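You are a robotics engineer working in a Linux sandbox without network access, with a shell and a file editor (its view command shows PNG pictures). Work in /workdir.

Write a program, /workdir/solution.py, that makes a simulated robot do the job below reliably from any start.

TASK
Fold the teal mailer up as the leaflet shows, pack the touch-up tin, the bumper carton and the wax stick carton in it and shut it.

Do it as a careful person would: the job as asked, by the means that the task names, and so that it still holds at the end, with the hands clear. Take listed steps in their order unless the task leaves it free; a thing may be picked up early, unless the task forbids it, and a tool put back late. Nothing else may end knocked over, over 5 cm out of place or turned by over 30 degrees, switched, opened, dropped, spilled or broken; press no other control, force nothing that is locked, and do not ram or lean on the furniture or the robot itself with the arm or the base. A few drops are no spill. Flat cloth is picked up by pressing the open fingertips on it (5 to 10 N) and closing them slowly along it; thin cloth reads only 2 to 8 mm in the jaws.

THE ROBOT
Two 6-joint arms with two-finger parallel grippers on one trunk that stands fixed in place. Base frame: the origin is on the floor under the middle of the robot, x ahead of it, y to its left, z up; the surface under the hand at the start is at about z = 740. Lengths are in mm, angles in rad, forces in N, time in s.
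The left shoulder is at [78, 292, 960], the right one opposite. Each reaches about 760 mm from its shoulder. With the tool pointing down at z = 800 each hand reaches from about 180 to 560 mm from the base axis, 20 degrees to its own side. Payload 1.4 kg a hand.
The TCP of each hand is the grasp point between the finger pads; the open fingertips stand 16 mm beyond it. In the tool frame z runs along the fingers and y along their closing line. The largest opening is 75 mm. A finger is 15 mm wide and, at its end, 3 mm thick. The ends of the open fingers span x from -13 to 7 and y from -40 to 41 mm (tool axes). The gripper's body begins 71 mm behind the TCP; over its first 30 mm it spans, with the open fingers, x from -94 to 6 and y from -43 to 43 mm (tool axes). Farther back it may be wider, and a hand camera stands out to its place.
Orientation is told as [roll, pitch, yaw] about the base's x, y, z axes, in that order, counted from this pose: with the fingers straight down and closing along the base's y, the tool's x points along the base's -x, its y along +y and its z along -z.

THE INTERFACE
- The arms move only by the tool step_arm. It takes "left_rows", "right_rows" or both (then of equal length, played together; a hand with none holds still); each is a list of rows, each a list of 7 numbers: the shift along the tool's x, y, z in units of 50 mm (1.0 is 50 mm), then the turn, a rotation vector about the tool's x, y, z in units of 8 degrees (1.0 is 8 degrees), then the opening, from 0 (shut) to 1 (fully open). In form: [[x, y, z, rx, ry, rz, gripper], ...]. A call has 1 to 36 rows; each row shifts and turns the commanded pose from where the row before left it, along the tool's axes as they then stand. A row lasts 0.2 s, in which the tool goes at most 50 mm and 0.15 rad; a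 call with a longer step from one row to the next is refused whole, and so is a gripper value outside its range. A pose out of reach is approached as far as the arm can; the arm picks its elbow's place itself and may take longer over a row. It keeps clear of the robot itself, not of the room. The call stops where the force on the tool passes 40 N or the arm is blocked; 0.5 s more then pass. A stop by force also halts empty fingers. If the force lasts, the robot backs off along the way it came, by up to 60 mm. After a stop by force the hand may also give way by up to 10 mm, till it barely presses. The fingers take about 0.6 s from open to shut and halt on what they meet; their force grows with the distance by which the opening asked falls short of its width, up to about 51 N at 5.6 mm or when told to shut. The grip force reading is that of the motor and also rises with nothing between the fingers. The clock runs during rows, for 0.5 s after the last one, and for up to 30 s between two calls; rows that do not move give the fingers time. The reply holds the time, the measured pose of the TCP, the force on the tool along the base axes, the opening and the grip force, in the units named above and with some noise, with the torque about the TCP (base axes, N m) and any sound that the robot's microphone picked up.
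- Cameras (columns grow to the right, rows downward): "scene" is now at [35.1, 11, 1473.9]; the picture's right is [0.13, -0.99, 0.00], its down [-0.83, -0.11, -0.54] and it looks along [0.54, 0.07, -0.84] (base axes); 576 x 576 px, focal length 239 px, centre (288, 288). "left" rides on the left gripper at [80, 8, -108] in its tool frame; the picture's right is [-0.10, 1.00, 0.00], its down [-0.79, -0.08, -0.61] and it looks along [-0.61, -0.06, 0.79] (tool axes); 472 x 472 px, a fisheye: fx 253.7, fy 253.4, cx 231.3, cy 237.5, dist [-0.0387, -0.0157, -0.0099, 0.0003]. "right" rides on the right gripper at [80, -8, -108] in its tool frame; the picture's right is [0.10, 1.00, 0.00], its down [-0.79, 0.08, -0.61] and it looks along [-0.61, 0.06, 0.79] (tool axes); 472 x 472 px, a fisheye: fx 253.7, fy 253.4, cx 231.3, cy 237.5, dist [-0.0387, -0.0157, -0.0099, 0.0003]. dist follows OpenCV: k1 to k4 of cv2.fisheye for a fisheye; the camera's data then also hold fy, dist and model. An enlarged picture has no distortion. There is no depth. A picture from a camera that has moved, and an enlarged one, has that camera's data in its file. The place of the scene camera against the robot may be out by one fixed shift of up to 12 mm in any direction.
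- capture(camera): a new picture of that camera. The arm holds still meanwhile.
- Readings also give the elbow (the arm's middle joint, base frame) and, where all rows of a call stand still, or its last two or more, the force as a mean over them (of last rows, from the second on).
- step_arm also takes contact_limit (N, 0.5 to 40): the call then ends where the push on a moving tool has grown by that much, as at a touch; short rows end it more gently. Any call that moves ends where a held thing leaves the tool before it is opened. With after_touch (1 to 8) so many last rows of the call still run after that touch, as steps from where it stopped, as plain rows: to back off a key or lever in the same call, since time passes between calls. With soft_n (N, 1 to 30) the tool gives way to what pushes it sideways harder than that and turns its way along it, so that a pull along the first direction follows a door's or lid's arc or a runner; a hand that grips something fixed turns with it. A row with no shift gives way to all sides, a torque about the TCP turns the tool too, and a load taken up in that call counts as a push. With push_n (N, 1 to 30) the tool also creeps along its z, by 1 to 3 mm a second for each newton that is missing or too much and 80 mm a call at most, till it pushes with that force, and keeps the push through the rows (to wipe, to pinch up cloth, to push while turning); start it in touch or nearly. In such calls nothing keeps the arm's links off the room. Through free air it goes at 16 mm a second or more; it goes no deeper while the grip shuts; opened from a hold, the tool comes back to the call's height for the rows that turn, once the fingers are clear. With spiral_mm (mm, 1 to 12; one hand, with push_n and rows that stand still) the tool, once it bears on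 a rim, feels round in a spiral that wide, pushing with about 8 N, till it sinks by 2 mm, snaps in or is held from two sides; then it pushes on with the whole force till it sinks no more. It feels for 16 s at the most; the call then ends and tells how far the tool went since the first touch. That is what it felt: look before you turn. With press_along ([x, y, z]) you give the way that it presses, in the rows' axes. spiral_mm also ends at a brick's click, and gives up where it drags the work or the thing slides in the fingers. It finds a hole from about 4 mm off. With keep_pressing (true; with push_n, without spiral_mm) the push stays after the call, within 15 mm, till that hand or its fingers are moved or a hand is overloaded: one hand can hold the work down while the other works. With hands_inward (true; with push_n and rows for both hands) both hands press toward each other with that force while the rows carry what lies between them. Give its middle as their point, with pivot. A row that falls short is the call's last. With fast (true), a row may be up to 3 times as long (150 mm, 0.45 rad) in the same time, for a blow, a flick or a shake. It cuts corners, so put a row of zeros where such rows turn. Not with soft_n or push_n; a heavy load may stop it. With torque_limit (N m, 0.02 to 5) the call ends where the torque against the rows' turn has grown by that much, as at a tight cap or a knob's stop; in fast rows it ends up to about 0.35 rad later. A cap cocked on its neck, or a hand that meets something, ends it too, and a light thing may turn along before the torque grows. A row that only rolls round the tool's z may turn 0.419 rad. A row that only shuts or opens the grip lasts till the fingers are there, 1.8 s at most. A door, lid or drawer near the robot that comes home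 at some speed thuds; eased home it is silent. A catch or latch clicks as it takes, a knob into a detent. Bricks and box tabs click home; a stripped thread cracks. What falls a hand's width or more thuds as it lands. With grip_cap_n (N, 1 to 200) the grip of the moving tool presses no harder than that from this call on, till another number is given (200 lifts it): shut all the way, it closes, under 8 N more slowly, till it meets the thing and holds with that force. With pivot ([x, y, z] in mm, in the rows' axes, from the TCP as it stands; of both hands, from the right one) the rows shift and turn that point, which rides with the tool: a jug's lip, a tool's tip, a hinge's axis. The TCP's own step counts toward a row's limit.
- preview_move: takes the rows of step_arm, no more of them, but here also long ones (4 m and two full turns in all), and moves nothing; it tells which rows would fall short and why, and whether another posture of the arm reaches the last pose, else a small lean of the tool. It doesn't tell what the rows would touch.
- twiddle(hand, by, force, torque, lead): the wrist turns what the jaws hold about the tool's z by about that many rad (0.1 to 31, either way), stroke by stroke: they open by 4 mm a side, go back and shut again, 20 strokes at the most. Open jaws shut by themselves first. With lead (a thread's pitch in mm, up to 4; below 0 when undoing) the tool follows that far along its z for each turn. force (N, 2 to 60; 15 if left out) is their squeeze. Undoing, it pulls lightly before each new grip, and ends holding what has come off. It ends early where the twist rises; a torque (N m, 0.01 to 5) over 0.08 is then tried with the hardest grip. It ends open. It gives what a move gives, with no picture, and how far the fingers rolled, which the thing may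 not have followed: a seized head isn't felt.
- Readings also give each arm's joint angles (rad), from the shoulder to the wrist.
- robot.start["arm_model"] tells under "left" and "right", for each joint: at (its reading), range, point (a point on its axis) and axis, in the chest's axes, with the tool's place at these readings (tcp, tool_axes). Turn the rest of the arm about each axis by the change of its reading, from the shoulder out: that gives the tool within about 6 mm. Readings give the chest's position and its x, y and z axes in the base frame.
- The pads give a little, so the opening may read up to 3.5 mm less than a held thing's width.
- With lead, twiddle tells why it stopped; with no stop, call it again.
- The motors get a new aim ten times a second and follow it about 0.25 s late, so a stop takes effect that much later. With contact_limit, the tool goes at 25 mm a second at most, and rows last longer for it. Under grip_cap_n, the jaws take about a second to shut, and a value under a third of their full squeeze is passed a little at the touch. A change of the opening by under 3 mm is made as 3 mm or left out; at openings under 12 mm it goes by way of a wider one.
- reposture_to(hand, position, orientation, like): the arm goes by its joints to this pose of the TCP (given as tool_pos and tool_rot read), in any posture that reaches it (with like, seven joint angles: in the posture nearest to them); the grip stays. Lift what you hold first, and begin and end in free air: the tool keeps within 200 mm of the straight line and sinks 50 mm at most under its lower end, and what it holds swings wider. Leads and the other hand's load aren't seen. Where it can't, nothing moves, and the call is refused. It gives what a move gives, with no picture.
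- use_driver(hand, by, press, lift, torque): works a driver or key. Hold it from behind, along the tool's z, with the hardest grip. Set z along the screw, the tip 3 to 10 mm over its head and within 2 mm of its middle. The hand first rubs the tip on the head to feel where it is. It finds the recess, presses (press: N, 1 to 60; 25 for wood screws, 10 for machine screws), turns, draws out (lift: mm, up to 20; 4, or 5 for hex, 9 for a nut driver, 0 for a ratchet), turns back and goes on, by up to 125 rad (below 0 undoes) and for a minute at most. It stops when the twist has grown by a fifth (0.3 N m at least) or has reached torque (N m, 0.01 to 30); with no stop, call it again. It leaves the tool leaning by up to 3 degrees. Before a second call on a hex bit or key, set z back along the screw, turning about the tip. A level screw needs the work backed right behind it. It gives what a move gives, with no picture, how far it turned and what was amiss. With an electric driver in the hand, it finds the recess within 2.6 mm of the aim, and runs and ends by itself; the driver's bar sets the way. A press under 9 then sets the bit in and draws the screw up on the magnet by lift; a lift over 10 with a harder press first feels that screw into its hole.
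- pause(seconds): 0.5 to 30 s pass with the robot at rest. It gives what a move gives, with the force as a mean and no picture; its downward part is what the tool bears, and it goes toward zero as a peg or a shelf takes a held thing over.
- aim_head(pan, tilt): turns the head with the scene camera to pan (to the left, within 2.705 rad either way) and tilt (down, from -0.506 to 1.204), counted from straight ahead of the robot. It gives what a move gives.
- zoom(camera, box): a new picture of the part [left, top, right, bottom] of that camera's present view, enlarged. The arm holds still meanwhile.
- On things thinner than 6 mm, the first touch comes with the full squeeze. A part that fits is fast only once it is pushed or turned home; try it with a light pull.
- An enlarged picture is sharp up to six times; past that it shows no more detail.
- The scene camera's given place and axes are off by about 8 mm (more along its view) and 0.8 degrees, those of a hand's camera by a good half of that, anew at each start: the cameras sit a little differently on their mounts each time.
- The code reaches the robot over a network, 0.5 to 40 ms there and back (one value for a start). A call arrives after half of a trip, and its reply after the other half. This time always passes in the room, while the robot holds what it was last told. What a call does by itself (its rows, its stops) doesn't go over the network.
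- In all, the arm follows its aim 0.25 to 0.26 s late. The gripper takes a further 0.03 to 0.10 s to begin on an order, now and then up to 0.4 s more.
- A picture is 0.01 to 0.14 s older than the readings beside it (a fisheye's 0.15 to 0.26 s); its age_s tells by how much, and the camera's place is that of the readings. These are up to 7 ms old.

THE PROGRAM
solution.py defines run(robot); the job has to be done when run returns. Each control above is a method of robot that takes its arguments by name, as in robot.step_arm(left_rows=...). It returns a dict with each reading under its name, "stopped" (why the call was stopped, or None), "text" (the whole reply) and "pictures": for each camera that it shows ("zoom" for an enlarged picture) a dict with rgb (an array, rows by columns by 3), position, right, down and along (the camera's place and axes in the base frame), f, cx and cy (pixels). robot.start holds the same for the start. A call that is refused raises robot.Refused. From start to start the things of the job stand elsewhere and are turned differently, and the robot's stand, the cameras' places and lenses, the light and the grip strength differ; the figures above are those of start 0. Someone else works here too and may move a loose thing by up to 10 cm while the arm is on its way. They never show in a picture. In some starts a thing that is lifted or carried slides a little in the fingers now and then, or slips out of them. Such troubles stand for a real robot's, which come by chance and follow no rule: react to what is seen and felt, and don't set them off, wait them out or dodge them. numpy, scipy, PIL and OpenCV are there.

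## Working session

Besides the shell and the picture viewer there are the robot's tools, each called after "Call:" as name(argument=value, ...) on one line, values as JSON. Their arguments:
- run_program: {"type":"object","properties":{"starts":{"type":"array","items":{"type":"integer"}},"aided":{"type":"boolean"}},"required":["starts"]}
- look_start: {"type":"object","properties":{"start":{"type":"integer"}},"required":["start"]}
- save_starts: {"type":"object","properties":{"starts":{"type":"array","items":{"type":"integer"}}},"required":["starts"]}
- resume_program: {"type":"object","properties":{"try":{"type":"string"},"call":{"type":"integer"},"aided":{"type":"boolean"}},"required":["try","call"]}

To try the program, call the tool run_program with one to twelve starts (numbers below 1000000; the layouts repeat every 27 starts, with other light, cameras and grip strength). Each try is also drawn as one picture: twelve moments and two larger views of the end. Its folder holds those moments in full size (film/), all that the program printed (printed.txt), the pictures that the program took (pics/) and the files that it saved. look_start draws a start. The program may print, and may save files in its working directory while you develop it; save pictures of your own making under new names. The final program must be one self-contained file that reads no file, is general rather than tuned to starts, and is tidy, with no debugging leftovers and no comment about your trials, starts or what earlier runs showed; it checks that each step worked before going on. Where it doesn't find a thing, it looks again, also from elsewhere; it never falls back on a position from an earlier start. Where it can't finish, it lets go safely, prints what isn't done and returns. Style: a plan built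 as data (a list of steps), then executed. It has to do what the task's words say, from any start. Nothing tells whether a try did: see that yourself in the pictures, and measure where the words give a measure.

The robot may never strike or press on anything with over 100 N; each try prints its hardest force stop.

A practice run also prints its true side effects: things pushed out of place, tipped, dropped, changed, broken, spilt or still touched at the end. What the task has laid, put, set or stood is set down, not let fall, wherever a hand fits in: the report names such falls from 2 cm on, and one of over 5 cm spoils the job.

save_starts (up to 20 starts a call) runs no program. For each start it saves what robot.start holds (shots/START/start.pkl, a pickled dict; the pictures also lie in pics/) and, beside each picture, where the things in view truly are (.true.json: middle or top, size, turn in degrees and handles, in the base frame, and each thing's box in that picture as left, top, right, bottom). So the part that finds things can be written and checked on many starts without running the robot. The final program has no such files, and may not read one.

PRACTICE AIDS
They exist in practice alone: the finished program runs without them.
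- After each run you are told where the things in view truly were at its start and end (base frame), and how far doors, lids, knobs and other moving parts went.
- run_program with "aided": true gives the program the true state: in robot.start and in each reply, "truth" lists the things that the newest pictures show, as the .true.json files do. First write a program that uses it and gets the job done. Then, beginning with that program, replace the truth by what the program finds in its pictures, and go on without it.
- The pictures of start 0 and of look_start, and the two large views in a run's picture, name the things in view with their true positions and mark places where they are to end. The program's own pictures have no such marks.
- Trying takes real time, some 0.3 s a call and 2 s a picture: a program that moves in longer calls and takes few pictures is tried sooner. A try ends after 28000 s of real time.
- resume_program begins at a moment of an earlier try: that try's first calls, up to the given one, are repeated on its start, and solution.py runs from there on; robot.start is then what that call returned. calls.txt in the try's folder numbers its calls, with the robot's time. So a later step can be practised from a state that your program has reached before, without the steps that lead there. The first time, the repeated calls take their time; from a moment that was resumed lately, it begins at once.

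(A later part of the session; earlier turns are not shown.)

```bash
cd /workdir && cat base.py card.py track.py mount.py bot.py
```

```text
import math, re, itertools, pickle, time
import cv2, numpy as np
from PIL import Image
from scipy.linalg import block_diag
from scipy.ndimage import map_coordinates
from scipy.optimize import least_squares
from scipy.spatial.transform import Rotation as Rot
np.set_printoptions(precision=1,suppress=True,linewidth=170,legacy='1.25')
D=np.pi/180; HANDS=('left','right'); SIDE={'left':-1,'right':1}; OTHER={'left':'right','right':'left'}; R0=np.diag([-1.,1.,-1.]); TABLE=740
inv=np.linalg.inv; norm=np.linalg.norm
def A(*x): return np.array(x,float)
def rv(R): return Rot.from_matrix(R).as_rotvec()
def vr(v): return Rot.from_rotvec(v).as_matrix()
def rz(a): return vr(A(0,0,a*D))
def ry(a): return vr(A(0,a*D,0))
def rx(a): return vr(A(a*D,0,0))
def rpy(r): return Rot.from_euler('xyz',r).as_matrix()@R0
def T(R=np.eye(3),p=(0,0,0)):
    M=np.eye(4); M[:3,:3]=R; M[:3,3]=p; return M
def ap(M,P): return np.asarray(P,float)@M[:3,:3].T+M[:3,3]
def mix(M,N,t): return T(M[:3,:3]@vr(t*rv(M[:3,:3].T@N[:3,:3])),M[:3,3]+t*(N[:3,3]-M[:3,3]))
def ori(cam,lean=0,to=0):
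    """camera side towards azimuth cam; fingers lean by `lean` so that they point towards azimuth `to`"""
    return vr(A(np.sin(to*D),-np.cos(to*D),0)*lean*D)@rz(cam-180)@R0
def flat(x,y,yaw): return T(rz(yaw),(x,y,TABLE))
def yaw_of(M): return math.atan2(M[1,0],M[0,0])/D
DESK=flat(0,0,-90)
def skew(a): return np.array([[0,-a[2],a[1]],[a[2],0,-a[0]],[-a[1],a[0],0]])
def wrap(a): return (a+180)%360-180
def level(M): return flat(M[0,3],M[1,3],yaw_of(M))
def cs(a): return A(math.cos(a*D),math.sin(a*D))
def rodr(a,t):
    K=skew(a)
    return np.eye(3)+np.sin(t)*K+(1-np.cos(t))*K@K
class Chain:
    def __init__(s,m,chest=(0,0,960)):
        s.keep=k=[i for i,r in enumerate(m['range']) if r[1]>r[0]]
        s.q0=np.array(m['at'])[k]; s.lim=np.array(m['range'])[k]
        s.pt=np.array(m['point'])[k]+chest; s.ax=np.array(m['axis'])[k]; s.ax/=norm(s.ax,axis=1)[:,None]
        s.tcp=np.array(m['tcp'])+chest; s.R=Rot.from_matrix(np.array(m['tool_axes']).T).as_matrix()
        s.safe=(s.lim[:,0]+A(3,3,27,3,3,3)*D,s.lim[:,1]-3*D); s.bias=np.zeros(6); s.shift=np.zeros(3)
    def fk(s,q):
        R=np.eye(3); t=s.shift; ax=[];P=[]
        for a,p,d in zip(s.ax,s.pt,q+s.bias-s.q0):
            ax.append(R@a); P.append(R@p+t)
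            r=rodr(a,d); t=t+R@(p-r@p); R=R@r
        p=R@s.tcp+t; ax=np.array(ax); P=np.array(P)
        return T(R@s.R,p),np.vstack([np.cross(ax,p-P).T,ax.T]),P
    def ik(s,M,q,tip=(0,0,0),clip=True):
        """joint angles for the pose M; where it is out of reach, the point tip keeps its place and the tool leans"""
        q=np.array(q,float); w=A(1,1,1,40,40,40); lo,hi=s.safe if clip else (q-9,q+9); goal=ap(M,tip); q=np.clip(q,lo,hi)
        for i in range(60):
            N,J,_=s.fk(q); p=ap(N,tip); e=np.r_[goal-p,rv(M[:3,:3]@N[:3,:3].T)]
            J=np.vstack([J[:3]-skew(p-N[:3,3])@J[3:],J[3:]])*w[:,None]; free=np.ones(6,bool)
            for k in range(4):
                F=J*free; d=np.linalg.solve(F.T@F+np.eye(6),F.T@(w*e)); stuck=(q<=lo)&(d<0)|(q>=hi)&(d>0)
                if not stuck.any(): break
                free&=~stuck
            q=np.clip(q+d*min(1,.3/(np.abs(d).max()+1e-12)),lo,hi)
            if np.abs(d).max()<1e-4: break
        return q,norm(e*A(1,1,1,1/D,1/D,1/D))
class Cam:
    def __init__(s,pic):
        s.pic=pic; s.p=np.array(pic['position'],float)
        s.R=Rot.from_matrix(np.array([pic['right'],pic['down'],pic['along']],float).T).as_matrix()
        s.f=np.array([pic['f'],pic.get('fy',pic['f'])]); s.c=np.array([pic['cx'],pic['cy']]); s.k=pic.get('dist')
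    def pix(s,X):
        if s.k is None: return s.c+s.f*X[...,:2]/np.maximum(X[...,2:],1)
        r=norm(X[...,:2],axis=-1,keepdims=True)+1e-9; t=np.arctan2(r,X[...,2:]); k=s.k; t2=np.minimum(t,1.3)**2
        return s.c+s.f*X[...,:2]/r*t*(1+t2*(k[0]+t2*(k[1]+t2*(k[2]+t2*k[3]))))
    def proj(s,P): return s.pix((P-s.p)@s.R)
def boxp(x,y,z): return np.array(list(itertools.product(x,y,z)),float)
def cyl(a,b,r,n=8):
    a=A(*a);b=A(*b);d=(b-a)/norm(b-a);e=np.cross(d,A(.3,.5,.8));e/=norm(e);f=np.cross(d,e)
    return np.array([p+r*(np.cos(t)*e+np.sin(t)*f) for p in(a,b) for t in np.arange(n)*2*np.pi/n])
def handparts(h,gap):
    s=-SIDE[h]; o={}
    for m,n in((1,'f+'),(-1,'f-')):
        sec=[boxp(x,(0,t),(z,)) for x,t,z in(((-2,5),3,16),((-32,6),10,-28),((-62,6),24,-57))]
        for k in(0,1): o[n+str(k)]=(np.vstack(sec[k:k+2])+A(0,gap/2,0))*A(1,m,1)
        o[n+'2']=(boxp((-82,6),(0,24),(-57,-71))+A(0,gap/2,0))*A(1,m,1)
    o['rail']=boxp((-88,5),(-43,43),(-68,-88)); o['motor']=cyl((-43.5,0,-88),(-43.5,0,-190),29); o['lump']=boxp((-94,-65),(-13,13),(-85,-112))
    o['stalk']=cyl((-20,0,-132),(85,8*s,-118),6,4); o['cam']=boxp((-12,12),(-12,12),(-24,0))@ry(-37.7).T+A(80,8*s,-108)
    return o
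def armparts(h,chain,q,gap):
    M,J,P=chain.fk(q); o={k:ap(M,v) for k,v in handparts(h,gap).items()}; ax=J[3:].T; w=ap(M,(-43.5,0,-185))
    e=ax[4]*np.sign((w-P[3])@ax[4]); c=w+M[:3,2]*6
    o['wrist']=cyl(c+e*32,c+e*92,36); o['wrist2']=cyl(w-e*45,w+e*45,25); o['pitch']=cyl(P[3]-ax[3]*33,P[3]+ax[3]*33,33); o['fore']=cyl(P[2],P[3],30); o['upper']=cyl(P[1],P[2],35)
    return o
def _mirror(P): return [(-u,v) for u,v in P[::-1]]
def _both(P): return P+_mirror(P)
# name: (parent, point on the crease, direction from the crease into the panel, outline in the flat blank)
PANELS={'base':(None,(0,0),(0,1),_both([(103.4,-56.4),(103.4,56.5)])),
 'front':('base',(0,-56.4),(0,-1),[(0,-114.5)]+_both([(6,-116),(10,-120),(11,-125.3),(100,-125.3),(100,-56.4)])),
 'back':('base',(0,56.5),(0,1),_both([(100,56.5),(100,125.5)])),
 'lid':('back',(0,125.5),(0,1),_both([(92.4,125.5),(92.4,235)])),
 'tuck':('lid',(0,235),(0,1),_both([(88,235),(88,276),(86,285.5),(81,292.5),(74,296.5),(66,298)]))}
for _s,_n in((1,'right'),(-1,'left')):
    for _k,_p,_u,_o in(('front ear','front',100,[(100,-123.5),(129,-121.5),(153,-107),(153,-64),(149.5,-60.3),(100,-60.3)]),
            ('back ear','back',100,[(100,60.3),(149.5,60.3),(153,64),(153,107),(129,121.5),(100,123.5)]),
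            ('outer','base',103.4,[(103.4,-57),(110,-58),(172.2,-58),(172.2,58),(110,58),(103.4,57)]),
            ('top',_n+' outer',172.2,[(172.2,-56),(179.2,-54),(179.2,54),(172.2,56)]),
            ('inner',_n+' top',179.2,[(179.2,-54),(247.5,-51),(247.5,-42),(251,-40),(251,-20),(247.5,-18),(247.5,18),(251,20),(251,40),(247.5,42),(247.5,51),(179.2,54)]),
            ('wing','lid',92.4,[(92.4,128),(100,128.8),(110,132.6),(120,138.3),(130,146.8),(140,157.5),(152.5,174),(152.5,207.5),(92.4,229)])):
        PANELS[_n+' '+_k]=(_p,(_s*_u,0),(_s,0),_o if _s>0 else _mirror(_o))
MID=1.35
def fold(ang):
    """pose of each panel in the mailer frame: maps flat points (u,v,0 = middle of the card)"""
    X={}
    for n,(p,o,d,_) in PANELS.items():
        if p is None: X[n]=T(p=(0,0,MID)); continue
        R=vr(A(d[1],-d[0],0)*ang.get(n,0)*D); o=A(*o,0); X[n]=X[p]@T(R,o-R@o)
    return X
def short(name):
    return name.replace('teal mailer ','').replace('wall top','top').replace(' wall','').replace('lid wing','wing').replace(' flap','')
NAMES=list(PANELS); HINGES=NAMES[1:]
def _line(n):
    while n!='base': yield n; n=PANELS[n][0]
MOVES=np.array([[h in _line(n) for h in HINGES] for n in NAMES])
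def _rim(step=4):
    rows=[]; maps=[]
    for k,(n,(par,o,d,P)) in enumerate(PANELS.items()):
        P=np.array(P,float); m=np.zeros((620,620),np.uint8); cv2.fillPoly(m,[np.round((P+310)*8).astype(np.int32)],1,shift=3); maps.append(m)
        loops=[(P,1)]+[(np.array([(su*95,sv*18),(su*100,sv*18),(su*100,sv*42),(su*95,sv*42)],float),-1) for su in(1,-1) for sv in(1,-1) if n=='base']
        for Q,sg in loops:
            sg*=np.sign(np.sum(Q[:,0]*np.roll(Q[:,1],-1)-Q[:,1]*np.roll(Q[:,0],-1)))
            for a,b in zip(Q,np.roll(Q,-1,0)):
                L=np.linalg.norm(b-a)
                if L<6: continue
                t=(b-a)/L; c=max(1,int((L-3)/step))
                for s in (np.arange(c)+.5)/c*(L-3)+1.5:
                    p=a+t*s
                    if n.endswith('inner') and abs(p[0])>246 and 16<abs(p[1])<44: continue
                    rows.append([k,*p,0,sg*t[1],-sg*t[0],0])
    rows=np.array(rows); return rows[:,0].astype(int),rows[:,1:4],rows[:,4:],np.array(maps)
RIM_K,RIM_P,RIM_N,RASTER=_rim()
def hits(X,P):
    """for rays from the camera through the points P: the share of the way at which each panel is met (inf: missed)"""
    Y=inv(X); o=Y[:,None,:3,3]; d=np.einsum('kij,nj->kni',Y[:,:3,:3],P); t=-o[...,2]/(d[...,2]+1e-12)
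    uv=np.clip(o[...,:2]+t[...,None]*d[...,:2]+310.5,0,619).astype(int)
    return np.where((RASTER[np.arange(len(X))[:,None],uv[...,1],uv[...,0]]>0)&(t>0),t,np.inf)
class View:
    def __init__(s,pic,hulls=(),own=(),pose=None):
        s.cam=Cam(pic); s.pose=T(s.cam.R,s.cam.p) if pose is None else pose; s.rgb=pic['rgb']
        x=cv2.GaussianBlur(s.rgb.astype(np.float32),(0,0),0.7); s.chroma=x[...,1]-x[...,0]; s.hue=s.chroma/(x[...,1]+x[...,0]+10)
        s.teal=np.clip((s.hue-.05)/.2,0,1); m=np.ones(s.hue.shape,np.uint8)
        if s.cam.k is not None: m[:]=0; cv2.circle(m,tuple(int(c) for c in s.cam.c),int(s.cam.f[0]*1.02),1,-1)
        grey=((s.hue>-.09)&(s.hue<.14)|(x.max(2)<14)).astype(np.uint8); grey=cv2.morphologyEx(grey,cv2.MORPH_OPEN,np.ones((5,5)))
        robot=grey&cv2.dilate(s.cover(hulls),np.ones((25,25)))|s.cover(own)
        s.free=(m>0)&(cv2.dilate(robot,np.ones((7,7)))==0)
    def cover(s,hulls):
        m=np.zeros(s.hue.shape,np.uint8)
        for V in hulls:
            V=ap(inv(s.pose),V); V=np.vstack([V,(V[:,None]+V[None]).reshape(-1,3)/2]); V=V[V[:,2]>15]
            if len(V)>2: cv2.fillConvexPoly(m,cv2.convexHull(np.clip(s.cam.pix(V),-3000,3000).astype(np.int32)),1)
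        return m
    def at(s,img,q,fill=0): return map_coordinates(img,[q[...,1]-.5,q[...,0]-.5],order=1,cval=fill)
    def open(s,q):
        i=np.floor(q).astype(int); H,W=s.free.shape
        return (i[...,0]>2)&(i[...,0]<W-3)&(i[...,1]>2)&(i[...,1]<H-3)&s.free[np.clip(i[...,1],0,H-1),np.clip(i[...,0],0,W-1)]
    def rim(s,G,ang,keep=None):
        """the edge points of the card that should show: index, place in the camera, pixel, outward normal in the picture, whether card lies beyond"""
        X=G@np.array(list(fold(ang).values())); i=np.arange(len(RIM_K)) if keep is None else np.nonzero(keep)[0]; Y=X[RIM_K[i]]
        side=-np.sign(np.sum(Y[:,:3,2]*Y[:,:3,3],1))
        P=np.einsum('nij,nj->ni',Y[:,:3,:3],RIM_P[i])+Y[:,:3,3]+Y[:,:3,2]*side[:,None]*MID; N=np.einsum('nij,nj->ni',Y[:,:3,:3],RIM_N[i])
        q=s.cam.pix(P); t=s.cam.pix(P+np.cross(Y[:,:3,2],N)*.1)-q; n=np.c_[t[:,1],-t[:,0]]; n/=np.linalg.norm(n,axis=1)[:,None]+1e-12
        n*=np.sign(np.sum(n*(s.cam.pix(P+N*.1)-q),1))[:,None]
        dist=np.linalg.norm(P,axis=1); H=hits(X,P); H[RIM_K[i],np.arange(len(i))]=np.inf
        ok=((1-H.min(0))*dist<2)&(P[:,2]>.3*dist)
        facing=-np.sum(N*P,1)/dist; step=N+P/dist[:,None]*facing[:,None]; step/=np.linalg.norm(step,axis=1)[:,None]+1e-9
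        behind=hits(X,P+step*(dist*3.5/s.cam.f[0])[:,None]).min(0)<np.inf
        ok&=~behind|(CUT[i]&(facing*2*MID*s.cam.f[0]/dist>1.2))
        return i[ok],P[ok],q[ok],n[ok],behind[ok],X
    def contrast(s,q,n,w=2.5):
        a=s.at(s.chroma,q-n*w); b=s.at(s.chroma,q+n*w)
        return np.clip((a-b)/(np.abs(a)+6),0,1)*s.at(s.teal,q-n*w)
    def score(s,G,ang,keep=None,slack=(0,)):
        i,P,q,n,_,_=s.rim(G,ang,keep); o=s.open(q)
        return np.max([s.contrast(q+n*d,n) for d in slack],0)[o].sum(),o.sum()
    def match(s,q,n,w):
        d=np.arange(-w-2.5,w+2.51,.5); S=q[:,None]+d[None,:,None]*n[:,None]; g=s.at(s.chroma,S); t=s.at(s.teal,S); j=np.arange(5,len(d)-5)
        drop=np.clip((g[:,j-4]-g[:,j+4])/(np.abs(g[:,j-4])+6),0,1)*t[:,j-5]*s.open(S[:,j]); slope=g[:,j-1]-g[:,j+1]
        peak=(slope>=g[:,j-2]-g[:,j])&(slope>=g[:,j]-g[:,j+2])&(slope>1)
        c=drop*peak*(drop>.3)*(1-.5*np.abs(d[j])/w); k=j[c.argmax(1)]; r=np.arange(len(q))
        shift=(g[r,k]-(g[r,k-4]+g[r,k+4])/2)/np.maximum(g[r,k-1]-g[r,k+1],1e-3)
        return d[k]+np.clip(shift,-1,1),c.max(1)>0
def _cut():
    c=np.ones(len(RIM_K),bool); out=np.round(RIM_P[:,:2]+RIM_N[:,:2]*1.6+310).astype(int); slot=(RIM_K==0)&(np.abs(RIM_P[:,0])<101)&(np.abs(RIM_P[:,1])<45)
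    return slot|~RASTER[:,out[:,1],out[:,0]].any(0)
CUT=_cut()
def refine(v,G,ang,loose,S,widths=(20,12,8,5,3,3)):
    """G: the mailer in the camera, S: its covariance; loose: how many degrees each crease may differ from ang"""
    a0=np.array([ang.get(h,0) for h in HINGES],float); a=a0.copy(); m=len(a); x=np.zeros(m+6)
    prior=block_diag(np.diag([1/(loose.get(h,.01)*D)**2 for h in HINGES]),inv(S))
    for w in widths:
        i,P,q,n,behind,X=v.rim(G,dict(zip(HINGES,a))); seen=np.bincount(RIM_K[i[v.open(q)]],minlength=len(NAMES))
        r,ok=v.match(q,n,w); i,P,q,n,r=i[ok],P[ok],q[ok],n[ok],r[ok]
        g=np.stack([np.sum((v.cam.pix(P+e*.1)-q)*n,1)/.1 for e in np.eye(3)],1); J=np.zeros((len(i),len(x))); J[:,m:]=np.c_[g,np.cross(P,g)]
        for j,h in enumerate(HINGES):
            _,o,e,_=PANELS[h]; J[:,j]=MOVES[RIM_K[i],j]*(np.cross(P-ap(X[j+1],(*o,0)),g)@(X[j+1][:3,:3]@A(e[1],-e[0],0)))
        dx=np.zeros(len(x))
        for it in range(5):
            wt=1/(1+((r-J@dx)/max(w/4,.8)/(2 if it==0 else 1))**2)**(1 if w>4 else 2)/max(w/2,1.5)**2
            H=J.T@(J*wt[:,None])+prior; dx=np.linalg.solve(H,J.T@(wt*r)-prior@x)
        x+=dx; a=a0+x[:m]/D; G=T(vr(dx[m+3:]),dx[m:m+3])@G
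    good=np.abs(r-J@dx)<1.3; C=inv(H)
    return dict(G=G,x=x[m:],C=C[m:,m:],ang=dict(zip(HINGES,a)),sure=dict(zip(HINGES,np.sqrt(np.diag(C))/D)),seen=dict(zip(NAMES,seen)),
        good=dict(zip(NAMES,np.bincount(RIM_K[i[good]],minlength=len(NAMES)))),share=good.sum()/max(seen.sum(),1),count=good.sum())
def scan(v,G,ang,h,angles):
    keep=MOVES[RIM_K,HINGES.index(h)]; S=np.array([v.score(G,dict(ang,**{h:a}),keep,(-2,0,2)) for a in angles])
    return S[:,0]-.35*S[:,1]
TIP_OUTLINES={-1:[(-19,27),(-2.2,1.3),(0,0),(2.4,1.5),(6.7,17),(7.2,40)],1:[(0,40),(-2.9,8),(-2.3,1.5),(0,0),(2.3,1.3),(22,28.5)]}
TIP_APEX=(5.3,39,14.6)
def nominal_mount(h):
    s=-SIDE[h]; return T(Rot.from_matrix(np.array([[-.097*s,.995,0],[-.787,-.077*s,-.612],[-.609,-.06*s,.791]]).T).as_matrix(),(80,8*s,-108))
def find_mount(h,pic,E):
    """the hand camera's place in the tool frame, from where the open fingertips show"""
    c=Cam(pic); g=np.log(cv2.GaussianBlur(pic['rgb'][...,1].astype(np.float32),(0,0),.6)+10); s=1 if h=='left' else -1; tips=[]; seen=[]; worst=9
    for m in(-1,1):
        O=np.array(TIP_OUTLINES[m*s],float)*(s,1); P=[];N=[]
        for a,b in zip(O,O[1:]):
            L=np.linalg.norm(b-a); k=int(min(L/2+3,10)); P+=list(a+(b-a)*((np.arange(k)+.5)/k)[:,None]); N+=[A(b[1]-a[1],a[0]-b[0])/L*s]*k
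        P=np.array(P); N=np.array(N); tip=A(*TIP_APEX)*(1,m,1); q=c.pix(ap(inv(E),tip))
        for span,step in((20,1),(1,.1)):
            d=np.arange(-span,span+.01,step); Q=q+np.stack(np.meshgrid(d,d),-1).reshape(-1,2); S=Q[:,None]+P-.5
            e=np.clip(map_coordinates(g,(S+N).T[::-1],order=1)-map_coordinates(g,(S-N).T[::-1],order=1),-.2,.9).mean(0); q=Q[e.argmax()]
        tips.append(tip); seen.append(q); worst=min(worst,e.max())
    f=least_squares(lambda t:(c.pix(ap(inv(T(p=t)@E),tips))-seen).ravel(),np.zeros(3))
    return T(p=f.x)@E,worst,np.abs(f.fun).max()
class Trouble(Exception): pass
TIP=A(2,0,16)
class Way:
    """a waypoint of the right hand in the mailer's frame (the left hand takes its mirror image)"""
    def __init__(s,p,R,g=None,f=None,tip=TIP,ang=None,step=25):
        s.p,s.R,s.g,s.f,s.tip,s.ang,s.step=A(*p),R,g,f,A(*tip),ang,step
    def of(s,h):
        m=A(SIDE[h],1,1); t=A(1,SIDE[h],1); R=m[:,None]*s.R*t
        return T(R,s.p*m-R@(s.tip*t)),s.tip*t,(A(*s.f)*m if s.f is not None else np.zeros(3))
class Arm:
    K=A(80,80,80,12,10,10)
    def lag(s):
        """how far each joint trails its command, going down and going up"""
        W,J,P=s.c.fk(s.qd); weight=np.zeros(6)
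        for p,kg,n in((ap(W,(-35,0,-110)),1,6),(P[3],.6,3),(P[2],.9,2)): weight[:n]+=kg*9.81e-3*np.sum(np.cross(p-P,A(0,0,-1))*J[3:].T,1)[:n]
        rub=A(8.2,6.7,9.4,13.6,14.7,14.3)+A(0,2.6,2.3,7.7,15.8,0)*np.abs(weight); sag=A(0,.6,.3,3.5,11.4,0)*weight
        return (-rub-sag)/1000,(rub-sag)/1000
    def __init__(s,h,r):
        s.h=h; s.motor=Chain(r['arm_model'][h]); s.c=Chain(r['arm_model'][h]); s.read(r); s.mount=nominal_mount(h)
        s.sent=s.now.copy(); s.qd=s.qc=s.q.copy(); s.off=np.zeros(6); s.g=s.gap/75; s.load=np.zeros(3); s.tip=TIP; s.short=0
    now=property(lambda s:s.c.fk(s.q)[0])
    want=property(lambda s:s.c.fk(s.qd)[0])
    def read(s,r):
        h=s.h; s.F=A(*r[h+'_wrist_force']); s.gap=r[h+'_finger_gap']
        s.q=s.motor.ik(T(rpy(r[h+'_tool_rot']),r[h+'_tool_pos']),np.array(r[h+'_joint angles'])[s.c.keep],clip=False)[0]
    def row(s,g):
        qc=s.qd+s.off
        if s.load.any():
            M,J,_=s.c.fk(s.qd); qc=qc+(J[:3].T@s.load+J[3:].T@np.cross(M[:3,:3]@s.tip,s.load))/1000/s.K
        s.qc=np.clip(qc,s.c.lim[:,0]+.01,s.c.lim[:,1]-.01); s.g=g
        return s.motor.fk(s.qc)[0],g
    def follow(s,M,g):
        q,e=s.c.ik(M,s.qd,s.tip); d=q-s.qd; s.qd=q; s.short=max(s.short,e)
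        lo,hi=s.lag(); s.off=np.where(d>0,np.minimum(s.off+d*8,hi),np.maximum(s.off+d*8,lo))
        return s.row(g)
    def trim(s):
        e=s.qd-s.q; lag=s.off+e; lo,hi=s.lag()
        s.off=np.clip(np.where(e>.0012,np.maximum(lag,hi),np.where(e<-.0012,np.minimum(lag,lo),s.off)),lo*2,hi*2)
        return s.row(s.g)
    def parts(s): return armparts(s.h,s.c,s.q,s.gap)
class Bot:
    def __init__(s,robot):
        s.robot=robot; s.r=robot.start; s.truth=s.r.get('truth',[]); s.a={h:Arm(h,s.r) for h in HANDS}; s.n=0; s.ang={h:0. for h in HINGES}; s.M=np.eye(4)
        s.x=np.zeros(21); s.P=np.diag(np.r_[1,1,.01,np.tile(np.r_[A(.7,1,1,3,3,4)*D,6,4,3],2)]**2)
    def place(s,M,mm=15,deg=3):
        s.M=M; s.P[:3]=0; s.P[:,:3]=0; s.unsure(mm,deg)
    def unsure(s,mm,deg): s.P[:3,:3]+=np.diag(A(mm,mm,deg*D)**2)
    def where(s,h): a=s.a[h]; return ap(inv(s.M)@a.now,a.tip)*A(SIDE[h],1,1)
    def miss(s,h): a=s.a[h]; return s.M[:3,:3].T@(ap(a.now,a.tip)-ap(a.want,a.tip))*A(SIDE[h],1,1)
    def take(s,r):
        s.n+=1; s.r=r; s.truth=r.get('truth',s.truth)
        for a in s.a.values(): a.read(r)
        trace(s)
    def play(s,aims):
        """sends the hands through their lists of commanded poses"""
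        n=len(next(iter(aims.values()))); i=0
        while i<n:
            rows={h:[] for h in aims}; at={h:[s.a[h].sent] for h in aims}; index=[]
            while i<n and len(index)<36:
                d={h:inv(at[h][-1])@aims[h][i][0] for h in aims}; k=math.ceil(max(max(norm(x[:3,3])/49,norm(rv(x[:3,:3]))/.148,.1) for x in d.values()))
                for h,x in d.items():
                    t=x[:3,3]/k; w=rv(x[:3,:3])/k; at[h].append(at[h][-1]@T(vr(w),t)); rows[h].append([*map(float,t/50),*map(float,w/(8*D)),float(np.clip(aims[h][i][1],0,1))])
                index.append(i); i+=k==1
            r=s.robot.step_arm(**{h+'_rows':x for h,x in rows.items()}); s.take(r); stop=r['stopped']
            short={h:re.search(r'row (\d+):.*?short by ([\d.]+) mm and ([\d.]+) rad',r.get(h+' hand out of reach, approached as far as the arm can','')) for h in aims}
            last=min([int(m[1]) for m in short.values() if m]+[len(index)])
            for h in aims:
                a=s.a[h]; M,N=at[h][last-1:last+1]; m=short[h]
                if m and int(m[1])==last: d=inv(M)@N; t,w=norm(d[:3,3]),norm(rv(d[:3,:3])); N=mix(M,N,max(1-(float(m[2])/t if t>100*w else float(m[3])/(w+1e-9)),0))
                a.sent=a.motor.fk(a.q)[0] if stop else N
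            if stop and 'left the tool' in stop: i=min(index[int(re.search(r'row (\d+)',stop)[1])-1]+1,n-1)
            elif stop or any(short.values()):
                for h in aims: a=s.a[h]; a.qd=a.q.copy(); a.off=a.motor.ik(a.sent,a.q,clip=False)[0]-a.q; a.load=np.zeros(3)
                raise Trouble('a hand was held up')
    def go(s,h,*ways,hold=1,trim=0,frame=None):
        """h: a hand, 'both', or {hand: waypoints}"""
        ways=h if isinstance(h,dict) else {k:ways for k in(HANDS if h=='both' else (h,))}
        rows={k:[] for k in ways}; F=s.M if frame is None else frame
        for i in range(max(map(len,ways.values()))):
            legs={}; n=1
            for k,w in ways.items():
                w=w[min(i,len(w)-1)]; a=s.a[k]; N,tip,f=w.of(k); N=F@N; d=inv(a.want)@N
                n=max(n,math.ceil(norm(ap(d,tip)-tip)/w.step-.01),math.ceil(norm(rv(d[:3,:3]))/D/6-.01)); a.tip=tip
                legs[k]=(a.want@T(p=tip),N@T(p=tip),a.g,a.g if w.g is None else w.g,a.load,F[:3,:3]@f,dict(s.ang),w.ang or {})
            for j in range(1,n+1):
                t=j/n
                for k,(M,N,g0,g1,f0,f1,a0,a1) in legs.items():
                    a=s.a[k]; a.load=f0+(f1-f0)*t; rows[k].append(a.follow(mix(M,N,t)@T(p=-a.tip),g0+(g1-g0)*t))
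                    for c,x in a1.items():
                        c=c if c in a0 else k+' '+c; s.ang[c]=a0[c]+(x-a0[c])*t
                planned(s)
        for k in ways: rows[k]+=[s.a[k].row(s.a[k].g) for _ in range(hold)]
        for k in ways:
            if s.a[k].short>2: log('UNREACH',k,round(s.a[k].short),s.a[k].qd/D)
            s.a[k].short=0
        s.play(rows)
        for i in range(trim):
            bad=[k for k in ways if norm(s.miss(k))>1]
            if not bad: break
            s.play({k:[s.a[k].trim()]*2 for k in bad})
    def wait(s,t): s.take(s.robot.pause(seconds=t))
    def picture(s,h):
        r=s.robot.capture(camera=h); s.n+=1; s.truth=r.get('truth',s.truth); return r['pictures'][h]
    def view(s,h,pic=None):
        a=s.a[h]; own=a.parts()
        return View(pic or s.picture(h),s.a[OTHER[h]].parts().values(),[v for k,v in own.items() if k[0]=='f' and k!='fore' or k in('rail','motor')],a.now@a.mount)
    def calibrate(s,h,pic):
        E,sharp,miss=find_mount(h,pic,nominal_mount(h))
        if sharp>.25 and miss<1.5: s.a[h].mount=E
        log('mount',h,E[:3,3],round(sharp,2),round(miss,1))
    def sight(s,h,tag='',moved=1.5,pic=None,**loose):
        """looks at the mailer with a hand's camera and corrects its place, its creases and the arm's joint errors"""
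        a=s.a[h]; v=s.view(h,pic); L={c:(.5 if abs(x)<1 else 3) for c,x in s.ang.items()}
        for k,x in loose.items(): k=k.replace('_',' '); L[k if k in L else h+' '+k]=x
        s.unsure(moved,moved/3); W,J,_=a.c.fk(a.q); Rt=v.pose[:3,:3].T; own=slice(3,12) if h=='left' else slice(12,21)
        def twist(p): return np.block([[Rt,-Rt@skew(v.pose[:3,3]-p)],[0*Rt,Rt]])
        H=np.zeros((6,21)); H[:,:3]=twist(s.M[:3,3])[:,[0,1,5]]; H[:,own]=-twist(W[:3,3])@np.c_[J,np.eye(6,3)]
        play=twist(ap(W,TIP))*A(1.3,1.3,1.3,.4*D,.4*D,.4*D); S=H@s.P@H.T+play@play.T
        G=inv(v.pose)@s.M; ang=dict(s.ang); r=refine(v,G,ang,L,S)
        for c in HINGES:
            if L[c]>3 and r['good'][c]<.7*r['seen'][c]+4:
                span=np.arange(max(s.ang[c]-4*L[c],-3 if s.ang[c]>=0 else -70),min(s.ang[c]+4*L[c],178),2.5); guess=dict(ang,**{c:span[scan(v,r['G'],r['ang'],c,span).argmax()]})
                t=refine(v,G,guess,L,S)
                if t['count']>r['count']+3: r,ang=t,guess
        old=s.where(h); r['ok']=r['count']>40 and r['share']>.45
        if r['ok']:
            K=s.P@H.T@inv(S); dx=K@r['x']; s.P=s.P-K@(S-r['C'])@K.T; s.x+=dx; s.M=flat(*(s.M[:2,3]+dx[:2]),yaw_of(s.M)+dx[2]/D)
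            for b,x in zip(s.a.values(),dx[3:].reshape(2,9)): b.c.bias=b.c.bias+x[:6]; b.c.shift=b.c.shift+x[6:]
            a.c.shift=s.x[own][6:]; a.c.shift=a.c.shift+ap(s.M@inv(a.mount@r['G']),a.tip)-ap(a.now,a.tip)
            for c in HINGES:
                if L[c]>1 and r['sure'][c]<.7*L[c]: s.ang[c]=r['ang'][c]
        sighted(s,h,v,r,old,tag)
        if not r['ok']: raise Trouble('lost sight of the mailer')
        return r
```

```bash
cd /workdir && cat dev.py e26.py go.sh mk.sh last.sh; cat geo.py | head -140; ls runs | tail -3; ls runs/$(ls runs | tail -1)
```

```text
_log=open('log.txt','w'); _trace=[]
def log(*a): _log.write(' '.join(str(x) for x in a)+'\n'); _log.flush()
def planned(b): pass
def abbr(k): return ''.join(w[0] for w in k.split()) if ' ' in k else k
def truth_of(truth):
    P={t['name']:t for t in truth}; m=P.get('teal mailer')
    return m and flat(*m['centre'][:2],m['yaw']),{short(k):t['now'] for k,t in P.items() if 'now' in t}
def trace(b):
    r=b.r; odd=[k[:110]+':'+str(v)[:150] for k,v in r.items() if not(k.startswith(('left_','right_','chest','head','left joints','right joints','stop')) or k in('text','clock','pictures','truth'))]
    odd+=[l[:150] for l in r['text'].split('\n') if re.search('click|sound|heard|thud|crack',l)]
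    if r['stopped'] or odd: log('!!',b.n,r['stopped'] or '',*odd)
    M,Z=truth_of(b.truth); b.tang=dict(getattr(b,'tang',{}),**Z)
    if M is not None: b.tM=M
    _trace.append(dict(n=b.n,M=getattr(b,'tM',None),ang=dict(b.tang),q={h:(a.q,a.gap,a.c.bias,a.c.shift) for h,a in b.a.items()})); pickle.dump(_trace,open('trace.pkl','wb'))
def tell(b,tag='',*hs):
    M,Z=truth_of(b.truth); m=[t for t in b.truth if t['name']=='teal mailer']
    o=f"m{[int(x) for x in m[0]['centre']]}{m[0]['yaw']:.0f}"+(f" tilt{m[0]['tilt']}" if m[0]['tilt'] else '') if m else ''
    last=getattr(b,'told',{}); b.told=dict(last,**Z)
    log(f'[{b.n}]',tag,o,*[f"{abbr(k)}={x:.0f}" for k,x in sorted(Z.items()) if abs(x-last.get(k,0))>=1],*[f"| {h[0]} {b.where(h)} e{b.miss(h)} g{b.a[h].gap:.0f}" for h in hs])
def overlay(v,G,ang,k=1):
    im=(255*(v.rgb/255)**.75).astype(np.uint8); im[~v.free]=im[~v.free]*.8; im=cv2.resize(im,None,fx=k,fy=k); i,P,q,n,b,X=v.rim(G,ang); d,ok=v.match(q,n,3)
    for p,g,o in zip(q,ok&(abs(d)<1.3),v.open(q)):
        if o: cv2.circle(im,tuple((p*k).astype(int)),1,(255,255,0) if g else (255,0,0),-1)
    return im
def sighted(b,h,v,r,old,tag):
    a=b.a[h]; im=overlay(v,r['G'],r['ang']); cv2.putText(im,f'{b.n} {h[0]} {tag}',(3,16),0,.55,(255,255,255),1); Image.fromarray(im).save(f'v{b.n:03d}.png')
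    Z=truth_of(b.truth)[1]
    pickle.dump(dict(pic=v.cam.pic,pose=v.pose,free=v.free,M=b.M,G=r['G'],ang=r['ang'],tang=dict(getattr(b,'tang',{}),**Z),h=h),open(f'v{b.n:03d}.pkl','wb'))
    log(f'[{b.n}] see',h[0],tag,r['count'],round(r['share'],2),b.where(h)-old,*[f"{abbr(k)}:{b.ang[k]:.0f}/{x:.0f}" for k,x in Z.items() if abs(b.ang[k]-x)>2])
def snap(b,P=(0,0,60),half=220):
    if not hasattr(b,'sc'): b.sc=b.picture('scene')
    c=Cam(b.sc); P=ap(b.M,P); u,v=c.proj(P); w=c.f[0]*half/norm(P-c.p); b.n+=1
    Image.fromarray(b.robot.zoom(camera='scene',box=[float(x) for x in(u-w,v-w,u+w,v+w)])['pictures']['zoom']['rgb']).save(f'v{b.n:03d}.png')
def save(b,name):
    d=dict(vars(b),robot=None,a={h:dict(vars(a),c=vars(a.c),motor=vars(a.motor)) for h,a in b.a.items()}); pickle.dump(d,open(name+'.ck','wb')); log('SAVED',name,b.n)
def load(robot,path):
    b=Bot.__new__(Bot); d=pickle.load(open(path,'rb')); vars(b).update(d); b.robot=robot; b.a={}
    for h,v in d['a'].items():
        a=Arm.__new__(Arm); vars(a).update(v); a.c=Chain.__new__(Chain); vars(a.c).update(v['c']); a.motor=Chain.__new__(Chain); vars(a.motor).update(v['motor']); b.a[h]=a
    return b
def run(robot):
    try: main(robot)
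    except Trouble as e: log('TROUBLE',e)
def begin(robot):
    b=Bot(robot); M=truth_of(b.truth)[0]; b.place(M)
    for h in HANDS: b.calibrate(h,robot.start['pictures'][h])
    for h in HANDS: b.sight(h,'start',pic=robot.start['pictures'][h])
    return b
def tipview(b,h,half=35,P=None):
    a=b.a[h]; c=Cam(b.r.get('pictures',{}).get(h) or b.picture(h)); X=ap(inv(a.mount),a.tip) if P is None else ap(inv(a.now@a.mount)@b.M,P); u,v=c.pix(X); w=c.f[0]*half/norm(X); b.n+=1
    r=b.robot.zoom(camera=h,box=[float(x) for x in(u-w,v-w,u+w,v+w)]); b.truth=r.get('truth',b.truth); im=(255*(r['pictures']['zoom']['rgb']/255)**.7).astype(np.uint8)
    cv2.putText(im,f'{b.n} {h[0]}',(3,24),0,.8,(255,255,255),2); Image.fromarray(im).save(f'v{b.n:03d}.png')
def main(robot):
    b=load(robot,FROM) if FROM else begin(robot); on=not FROM
    for name,calls in PLAN:
        if on:
            log('==',name)
            for f,*a in calls: f(b,*a)
            save(b,name)
            if name==UPTO: break
        on=on or FROM.endswith('/'+name+'.ck')
#!/bin/bash
# usage: go.sh FROMSTEP|- UPTO [run-prefix] : builds solution.py to go on after step FROMSTEP, prints try and call
cd /workdir; f=""
if [ "$1" != "-" ]; then f=$(ls /workdir/runs/$3*/$1.ck | tail -1); d=$(dirname $f); echo $(basename $d) $(grep "SAVED $1 " $d/log.txt); fi
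cat base.py card.py track.py mount.py bot.py steps.py plan.py dev.py e26.py > solution.py; echo "FROM='$f'; UPTO='$2'" >> solution.py
#!/bin/bash
cd /workdir; cat base.py card.py track.py mount.py bot.py steps.py dev.py "$@" > solution.py
#!/bin/bash
# usage: last.sh [cols size glob]
d=$(ls -d /workdir/runs/* | tail -1); cd $d; echo $d
[ -z "$NOP" ] && cat log.txt
f=$(ls ${3:-v*.png} 2>/dev/null); [ -n "$f" ] && python3 /workdir/mont.py /tmp/a.png ${1:-4} ${2:-400} $f
import os,sys
_cwd=os.getcwd(); os.chdir('/tmp')
for _f in 'base card track mount bot steps dev'.split(): exec(compile(open(f'/workdir/{_f}.py').read(),_f,'exec'))
os.chdir(_cwd); log=print
from scipy.spatial import ConvexHull
START=pickle.load(open('/workdir/shots/0/start.pkl','rb'))
def _grid():
    G={}
    for n,(p,o,d,P) in PANELS.items():
        P=np.array(P,np.float32); g=np.array([(u,v) for u in np.arange(P[:,0].min(),P[:,0].max(),5) for v in np.arange(P[:,1].min(),P[:,1].max(),5) if cv2.pointPolygonTest(P,(float(u),float(v)),False)>0]).reshape(-1,2)
        e=np.vstack([np.linspace(a,b,int(np.linalg.norm(a-b)/2)+2) for a,b in zip(P,np.roll(P,1,0))]); g=np.vstack([g,e]); G[n]=np.c_[g,np.zeros(len(g))]
    return G
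GRID=_grid()
def clearance(parts,M,ang,lim=8):
    X=fold(ang); o={}
    for k,V in parts.items():
        E=ConvexHull(V).equations; lo=V.min(0)-lim-2; hi=V.max(0)+lim+2
        if V[:,2].min()-740<lim and k[0]+k[-1]!='f0': o[k,'table']=V[:,2].min()-740
        for n,G in GRID.items():
            P=ap(M@X[n],G); P=P[((P>lo)&(P<hi)).all(1)]
            if len(P):
                d=(P@E[:,:3].T+E[:,3]).max(1).min()-MID
                if d<lim: o[k,n]=d
    return o
_bx=np.load('/workdir/balls.npy')
def balls(h,M,gap,P):
    C=[];R=[]; s=1 if h=='left' else -1
    for i,t in enumerate(_bx[:36].reshape(9,4)):
        if t[3]<0: continue
        for m in((1,-1) if i>=4 else (s,)): C.append(ap(M,(t[0],m*(t[1]+(gap/2 if i>=7 else 0)),t[2]))); R.append(t[3])
    for t in(0,.2,.4,.6): C.append(P[3]*(1-t)+P[2]*t); R.append(_bx[36] if t==0 else _bx[37])
    return np.array(C+[P[4],(P[4]+P[3])/2]),np.array(R+[_bx[38],_bx[39]])
def selfgap(B):
    o={}
    for h,(C,R) in B.items():
        dx=C[:,0]-168; dz=C[:,2]-860; o['body '+h[0]]=(np.where((dx>0)&(dz>0),np.hypot(dx,dz),np.maximum(dx,dz))-R).min()
    if len(B)==2:
        (C,R),(E,S)=B.values(); o['arms']=(np.linalg.norm(C[:,None]-E,axis=2)-R[:,None]-S).min()
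    return o
def faces(M,ang,hands):
    F=[]
    if M is not None:
        for n,X in fold(ang).items(): F.append((ap(M@X,np.c_[PANELS[n][3],np.zeros(len(PANELS[n][3]))]),(40,190,170),True))
    for h,parts in hands.items():
        for k,V in parts.items():
            for t in ConvexHull(V).simplices: F.append((V[t],(220,130,90) if h=='right' else (120,140,230),False))
    return F
def draw(F,c,az,el,half=220,S=400,text=''):
    w=-A(np.cos(az*D)*np.cos(el*D),np.sin(az*D)*np.cos(el*D),np.sin(el*D)); r=A(-np.sin(az*D),np.cos(az*D),0); R=np.array([r,np.cross(w,r),w])
    img=np.full((S,S,3),245,np.uint8); Z=np.full((S,S),1e9); yy,xx=np.mgrid[:S,:S]
    for V,col,edge in F:
        Q=(V-c)@R.T*S/2/half+A(S/2,S/2,0); n=np.cross(Q-Q.mean(0),np.roll(Q,1,0)-Q.mean(0)).sum(0); n/=np.linalg.norm(n)+1e-9
        m=np.zeros((S,S),np.uint8); pts=np.round(Q[:,:2]).astype(np.int32); cv2.fillPoly(m,[pts],1)
        if edge: cv2.polylines(m,[pts],True,2)
        i=np.nonzero(m); z=np.clip(Q[0,2]-((xx[i]-Q[0,0])*n[0]+(yy[i]-Q[0,1])*n[1])/(n[2]+1e-9),Q[:,2].min(),Q[:,2].max())-(m[i]==2)
        k=z<Z[i]; i=(i[0][k],i[1][k]); Z[i]=z[k]; img[i]=np.where((m[i]==2)[:,None],20,A(*col)*(.45+.55*abs(n@A(.35,.45,.82))))
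    cv2.putText(img,text,(3,14),0,.45,(0,0,0)); return img
def sheet(imgs,cols,path='/tmp/a.png'):
    imgs=list(imgs); imgs+=[np.zeros_like(imgs[0])]*(-len(imgs)%cols)
    Image.fromarray(np.vstack([np.hstack(imgs[i:i+cols]) for i in range(0,len(imgs),cols)])).save(path)

class Fake:
    """follows every command exactly"""
    start=START
    def step_arm(s,**k): return s.pause()
    def pause(s,**k): return {'stopped':None}
FRAMES=[]
def dry(fn,M=flat(375,0,-90),ang={},pre=None,every=2,lim=4,ok=()):
    global planned,tell,snap,save
    b=Bot(Fake()); b.place(M); b.ang.update(ang); worst={}; cnt=[0]
    def take(r):
        b.n+=1
        for a in b.a.values(): a.q=a.qd; a.gap=a.g*75
    def check(b):
        cnt[0]+=1
        if cnt[0]%every: return
        B={}
        for h,a in b.a.items():
            W,J,P=a.c.fk(a.qc); B[h]=balls(h,W,a.g*75,P); parts=armparts(h,a.c,a.qd,a.g*75)
            for (k,n),d in clearance(parts,b.M,b.ang,lim).items():
                if not(k[0]+k[-1]=='f0' and (n in ok or n.split(' ',1)[-1] in ok)): worst[h[0]+':'+k+'/'+abbr(n)]=min(d,worst.get(h[0]+':'+k+'/'+abbr(n),99))
            m=np.minimum(a.qd-a.c.lim[:,0],a.c.lim[:,1]-a.qd)/D
            if m.min()<5: k=f'{h[0]}:J{m.argmin()+1}'; worst[k]=min(m.min(),worst.get(k,99))
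            x=max(V[:,0].max() for V in parts.values())
            if x>600: worst[h[0]+':far']=max(x,worst.get(h[0]+':far',0))
        for k,d in selfgap(B).items():
            if d<35: worst[k]=min(d,worst.get(k,99))
    def shot(tag): FRAMES.append((tag,faces(b.M,b.ang,{h:{k:v for k,v in armparts(h,a.c,a.qd,a.g*75).items() if k!='upper'} for h,a in b.a.items()}),b.M))
    def tell_(b,tag='',*h):
        if worst: print(tag,*[f'{k}={d:.0f}' for k,d in worst.items()])
        worst.clear(); shot(str(tag))
    b.take=take; b.picture=lambda h:None; b.sight=lambda h,tag='',**k:tell_(b,'see '+tag); tell=tell_; snap=save=lambda *a,**k:None; planned=lambda b:None
    if pre: pre(b)
    planned=check; fn(b); tell_(b,'end'); return b
def show(idx=None,az=140,el=25,cols=4,half=230,S=380,c=(0,0,90)):
    fr=FRAMES if idx is None else [FRAMES[i] for i in idx]
    sheet([draw(F,ap(M,c),az,el,half,S,t) for t,F,M in fr],cols)
_B=Bot(Fake())
def posed(h,w,M):
    a=_B.a[h]; N,tip,_=w.of(h); q,e=a.c.ik(M@N,a.qd,tip); g=w.g*75; W,J,P=a.c.fk(q)
    return dict(h=h,q=q,e=e,parts=armparts(h,a.c,q,g),balls=balls(h,W,g,P),lim=(np.minimum(q-a.c.lim[:,0],a.c.lim[:,1]-q)/D).min())
def room(p,M,ang,skip=(),lim=40):
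    c=clearance(p['parts'],M,ang,lim); c={k:d for k,d in c.items() if not(k[0][0]+k[0][-1]=='f0' and (k[1] in skip or k[1].split(' ',1)[-1] in skip))}
    c['body','']=selfgap({p['h']:p['balls']})['body '+p['h'][0]]; k=min(c,key=c.get); return c[k],k[0]+'/'+abbr(k[1])
def apart(p,q): return selfgap({p['h']:p['balls'],q['h']:q['balls']})['arms']
def picture(ps,M,ang,tag=''): FRAMES.append((tag,faces(M,ang,{p['h']:{k:v for k,v in p['parts'].items() if k!='upper'} for p in ps}),M))
def plan(h,stages,M,grid,other=(),turn=32,own=(),top=1,cap=30):
    """stages: [(tag,ang,fn(R)->Way or list)], grid: [(cam,lean,to)] -> the chain of orientations with the most room"""
    Rs=[ori(*g) for g in grid]; Q=Rot.from_matrix(np.array(Rs)).as_quat(); dist=2*np.arccos(np.clip(np.abs(Q@Q.T),0,1))/D; S=[]; why=[]
    for tag,an,fn in stages:
        s=[];w=[]
        for R in Rs:
            p=posed(h,fn(R),M)
            if p['e']>1: s.append(-99); w.append('reach'); continue
            c=clearance(p['parts'],M,an,cap); c={k[0]+'/'+abbr(k[1]):(d*3+cap*.8 if k[1].split(' ',1)[-1] in own and k[0][0]+k[0][-1]=='f0' or k[1] in own and k[0][0]+k[0][-1]=='f0' else d*1.5 if k[0][0]+k[0][-1]=='f0' else d) for k,d in c.items()}
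            c['body']=selfgap({h:p['balls']})['body '+h[0]]; c['lim']=p['lim']*2; c['cap']=cap
            for o in other: c['arms']=min(apart(p,o)/1.5,c.get('arms',99))
            k=min(c,key=c.get); s.append(c[k]); w.append(k)
        S.append(s); why.append(w)
    S=np.array(S); cost=np.exp(-S/5); V=cost[0]; back=[]
    for c in cost[1:]:
        X=V[:,None]+np.where(dist>turn,1e9,dist*1e-4); back.append(X.argmin(0)); V=X.min(0)+c
    for j in np.argsort(V)[:top]:
        path=[j]
        for B in back[::-1]: path.insert(0,B[path[0]])
        print(*[f'{st[0]}:{grid[i]} {S[n,i]:.0f} {why[n][i]};' for n,(st,i) in enumerate(zip(stages,path))])
    return [grid[i] for i in path]
def grid(cams,leans,tos): return [(c,l,t) for c in cams for l in leans for t in(tos if l else tos[:1])]
def loaded(h,w,M):
    a=_B.a[h]; p=posed(h,w,M); N,tip,f=w.of(h); W,J,_=a.c.fk(p['q']); f=M[:3,:3]@f
    qc=p['q']+(J[:3].T@f+J[3:].T@np.cross(W[:3,:3]@tip,f))/1000/a.K; W,J,P=a.c.fk(qc); p['cmd']=balls(h,W,w.g*75,P); p['qc']=qc; p['lim']=min(p['lim'],(np.minimum(qc-a.c.lim[:,0],a.c.lim[:,1]-qc)/D).min()); return p
def apart2(p,q): return min(selfgap({p['h']:p[k],q['h']:q[l]})['arms'] for k,l in(('balls','balls'),('cmd','cmd'),('balls','cmd'),('cmd','balls')))
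073_start0
074_start0
075_start0
calls.txt
film
film.png
flatten.ck
leftroll.ck
log.txt
pics
printed.txt
rightlift.ck
rightroll.ck
solution.py
trace.pkl
v317.pkl
v317.png
v321.pkl
v321.png
v325.pkl
v325.png
v328.pkl
v328.png
v341.pkl
v341.png
```

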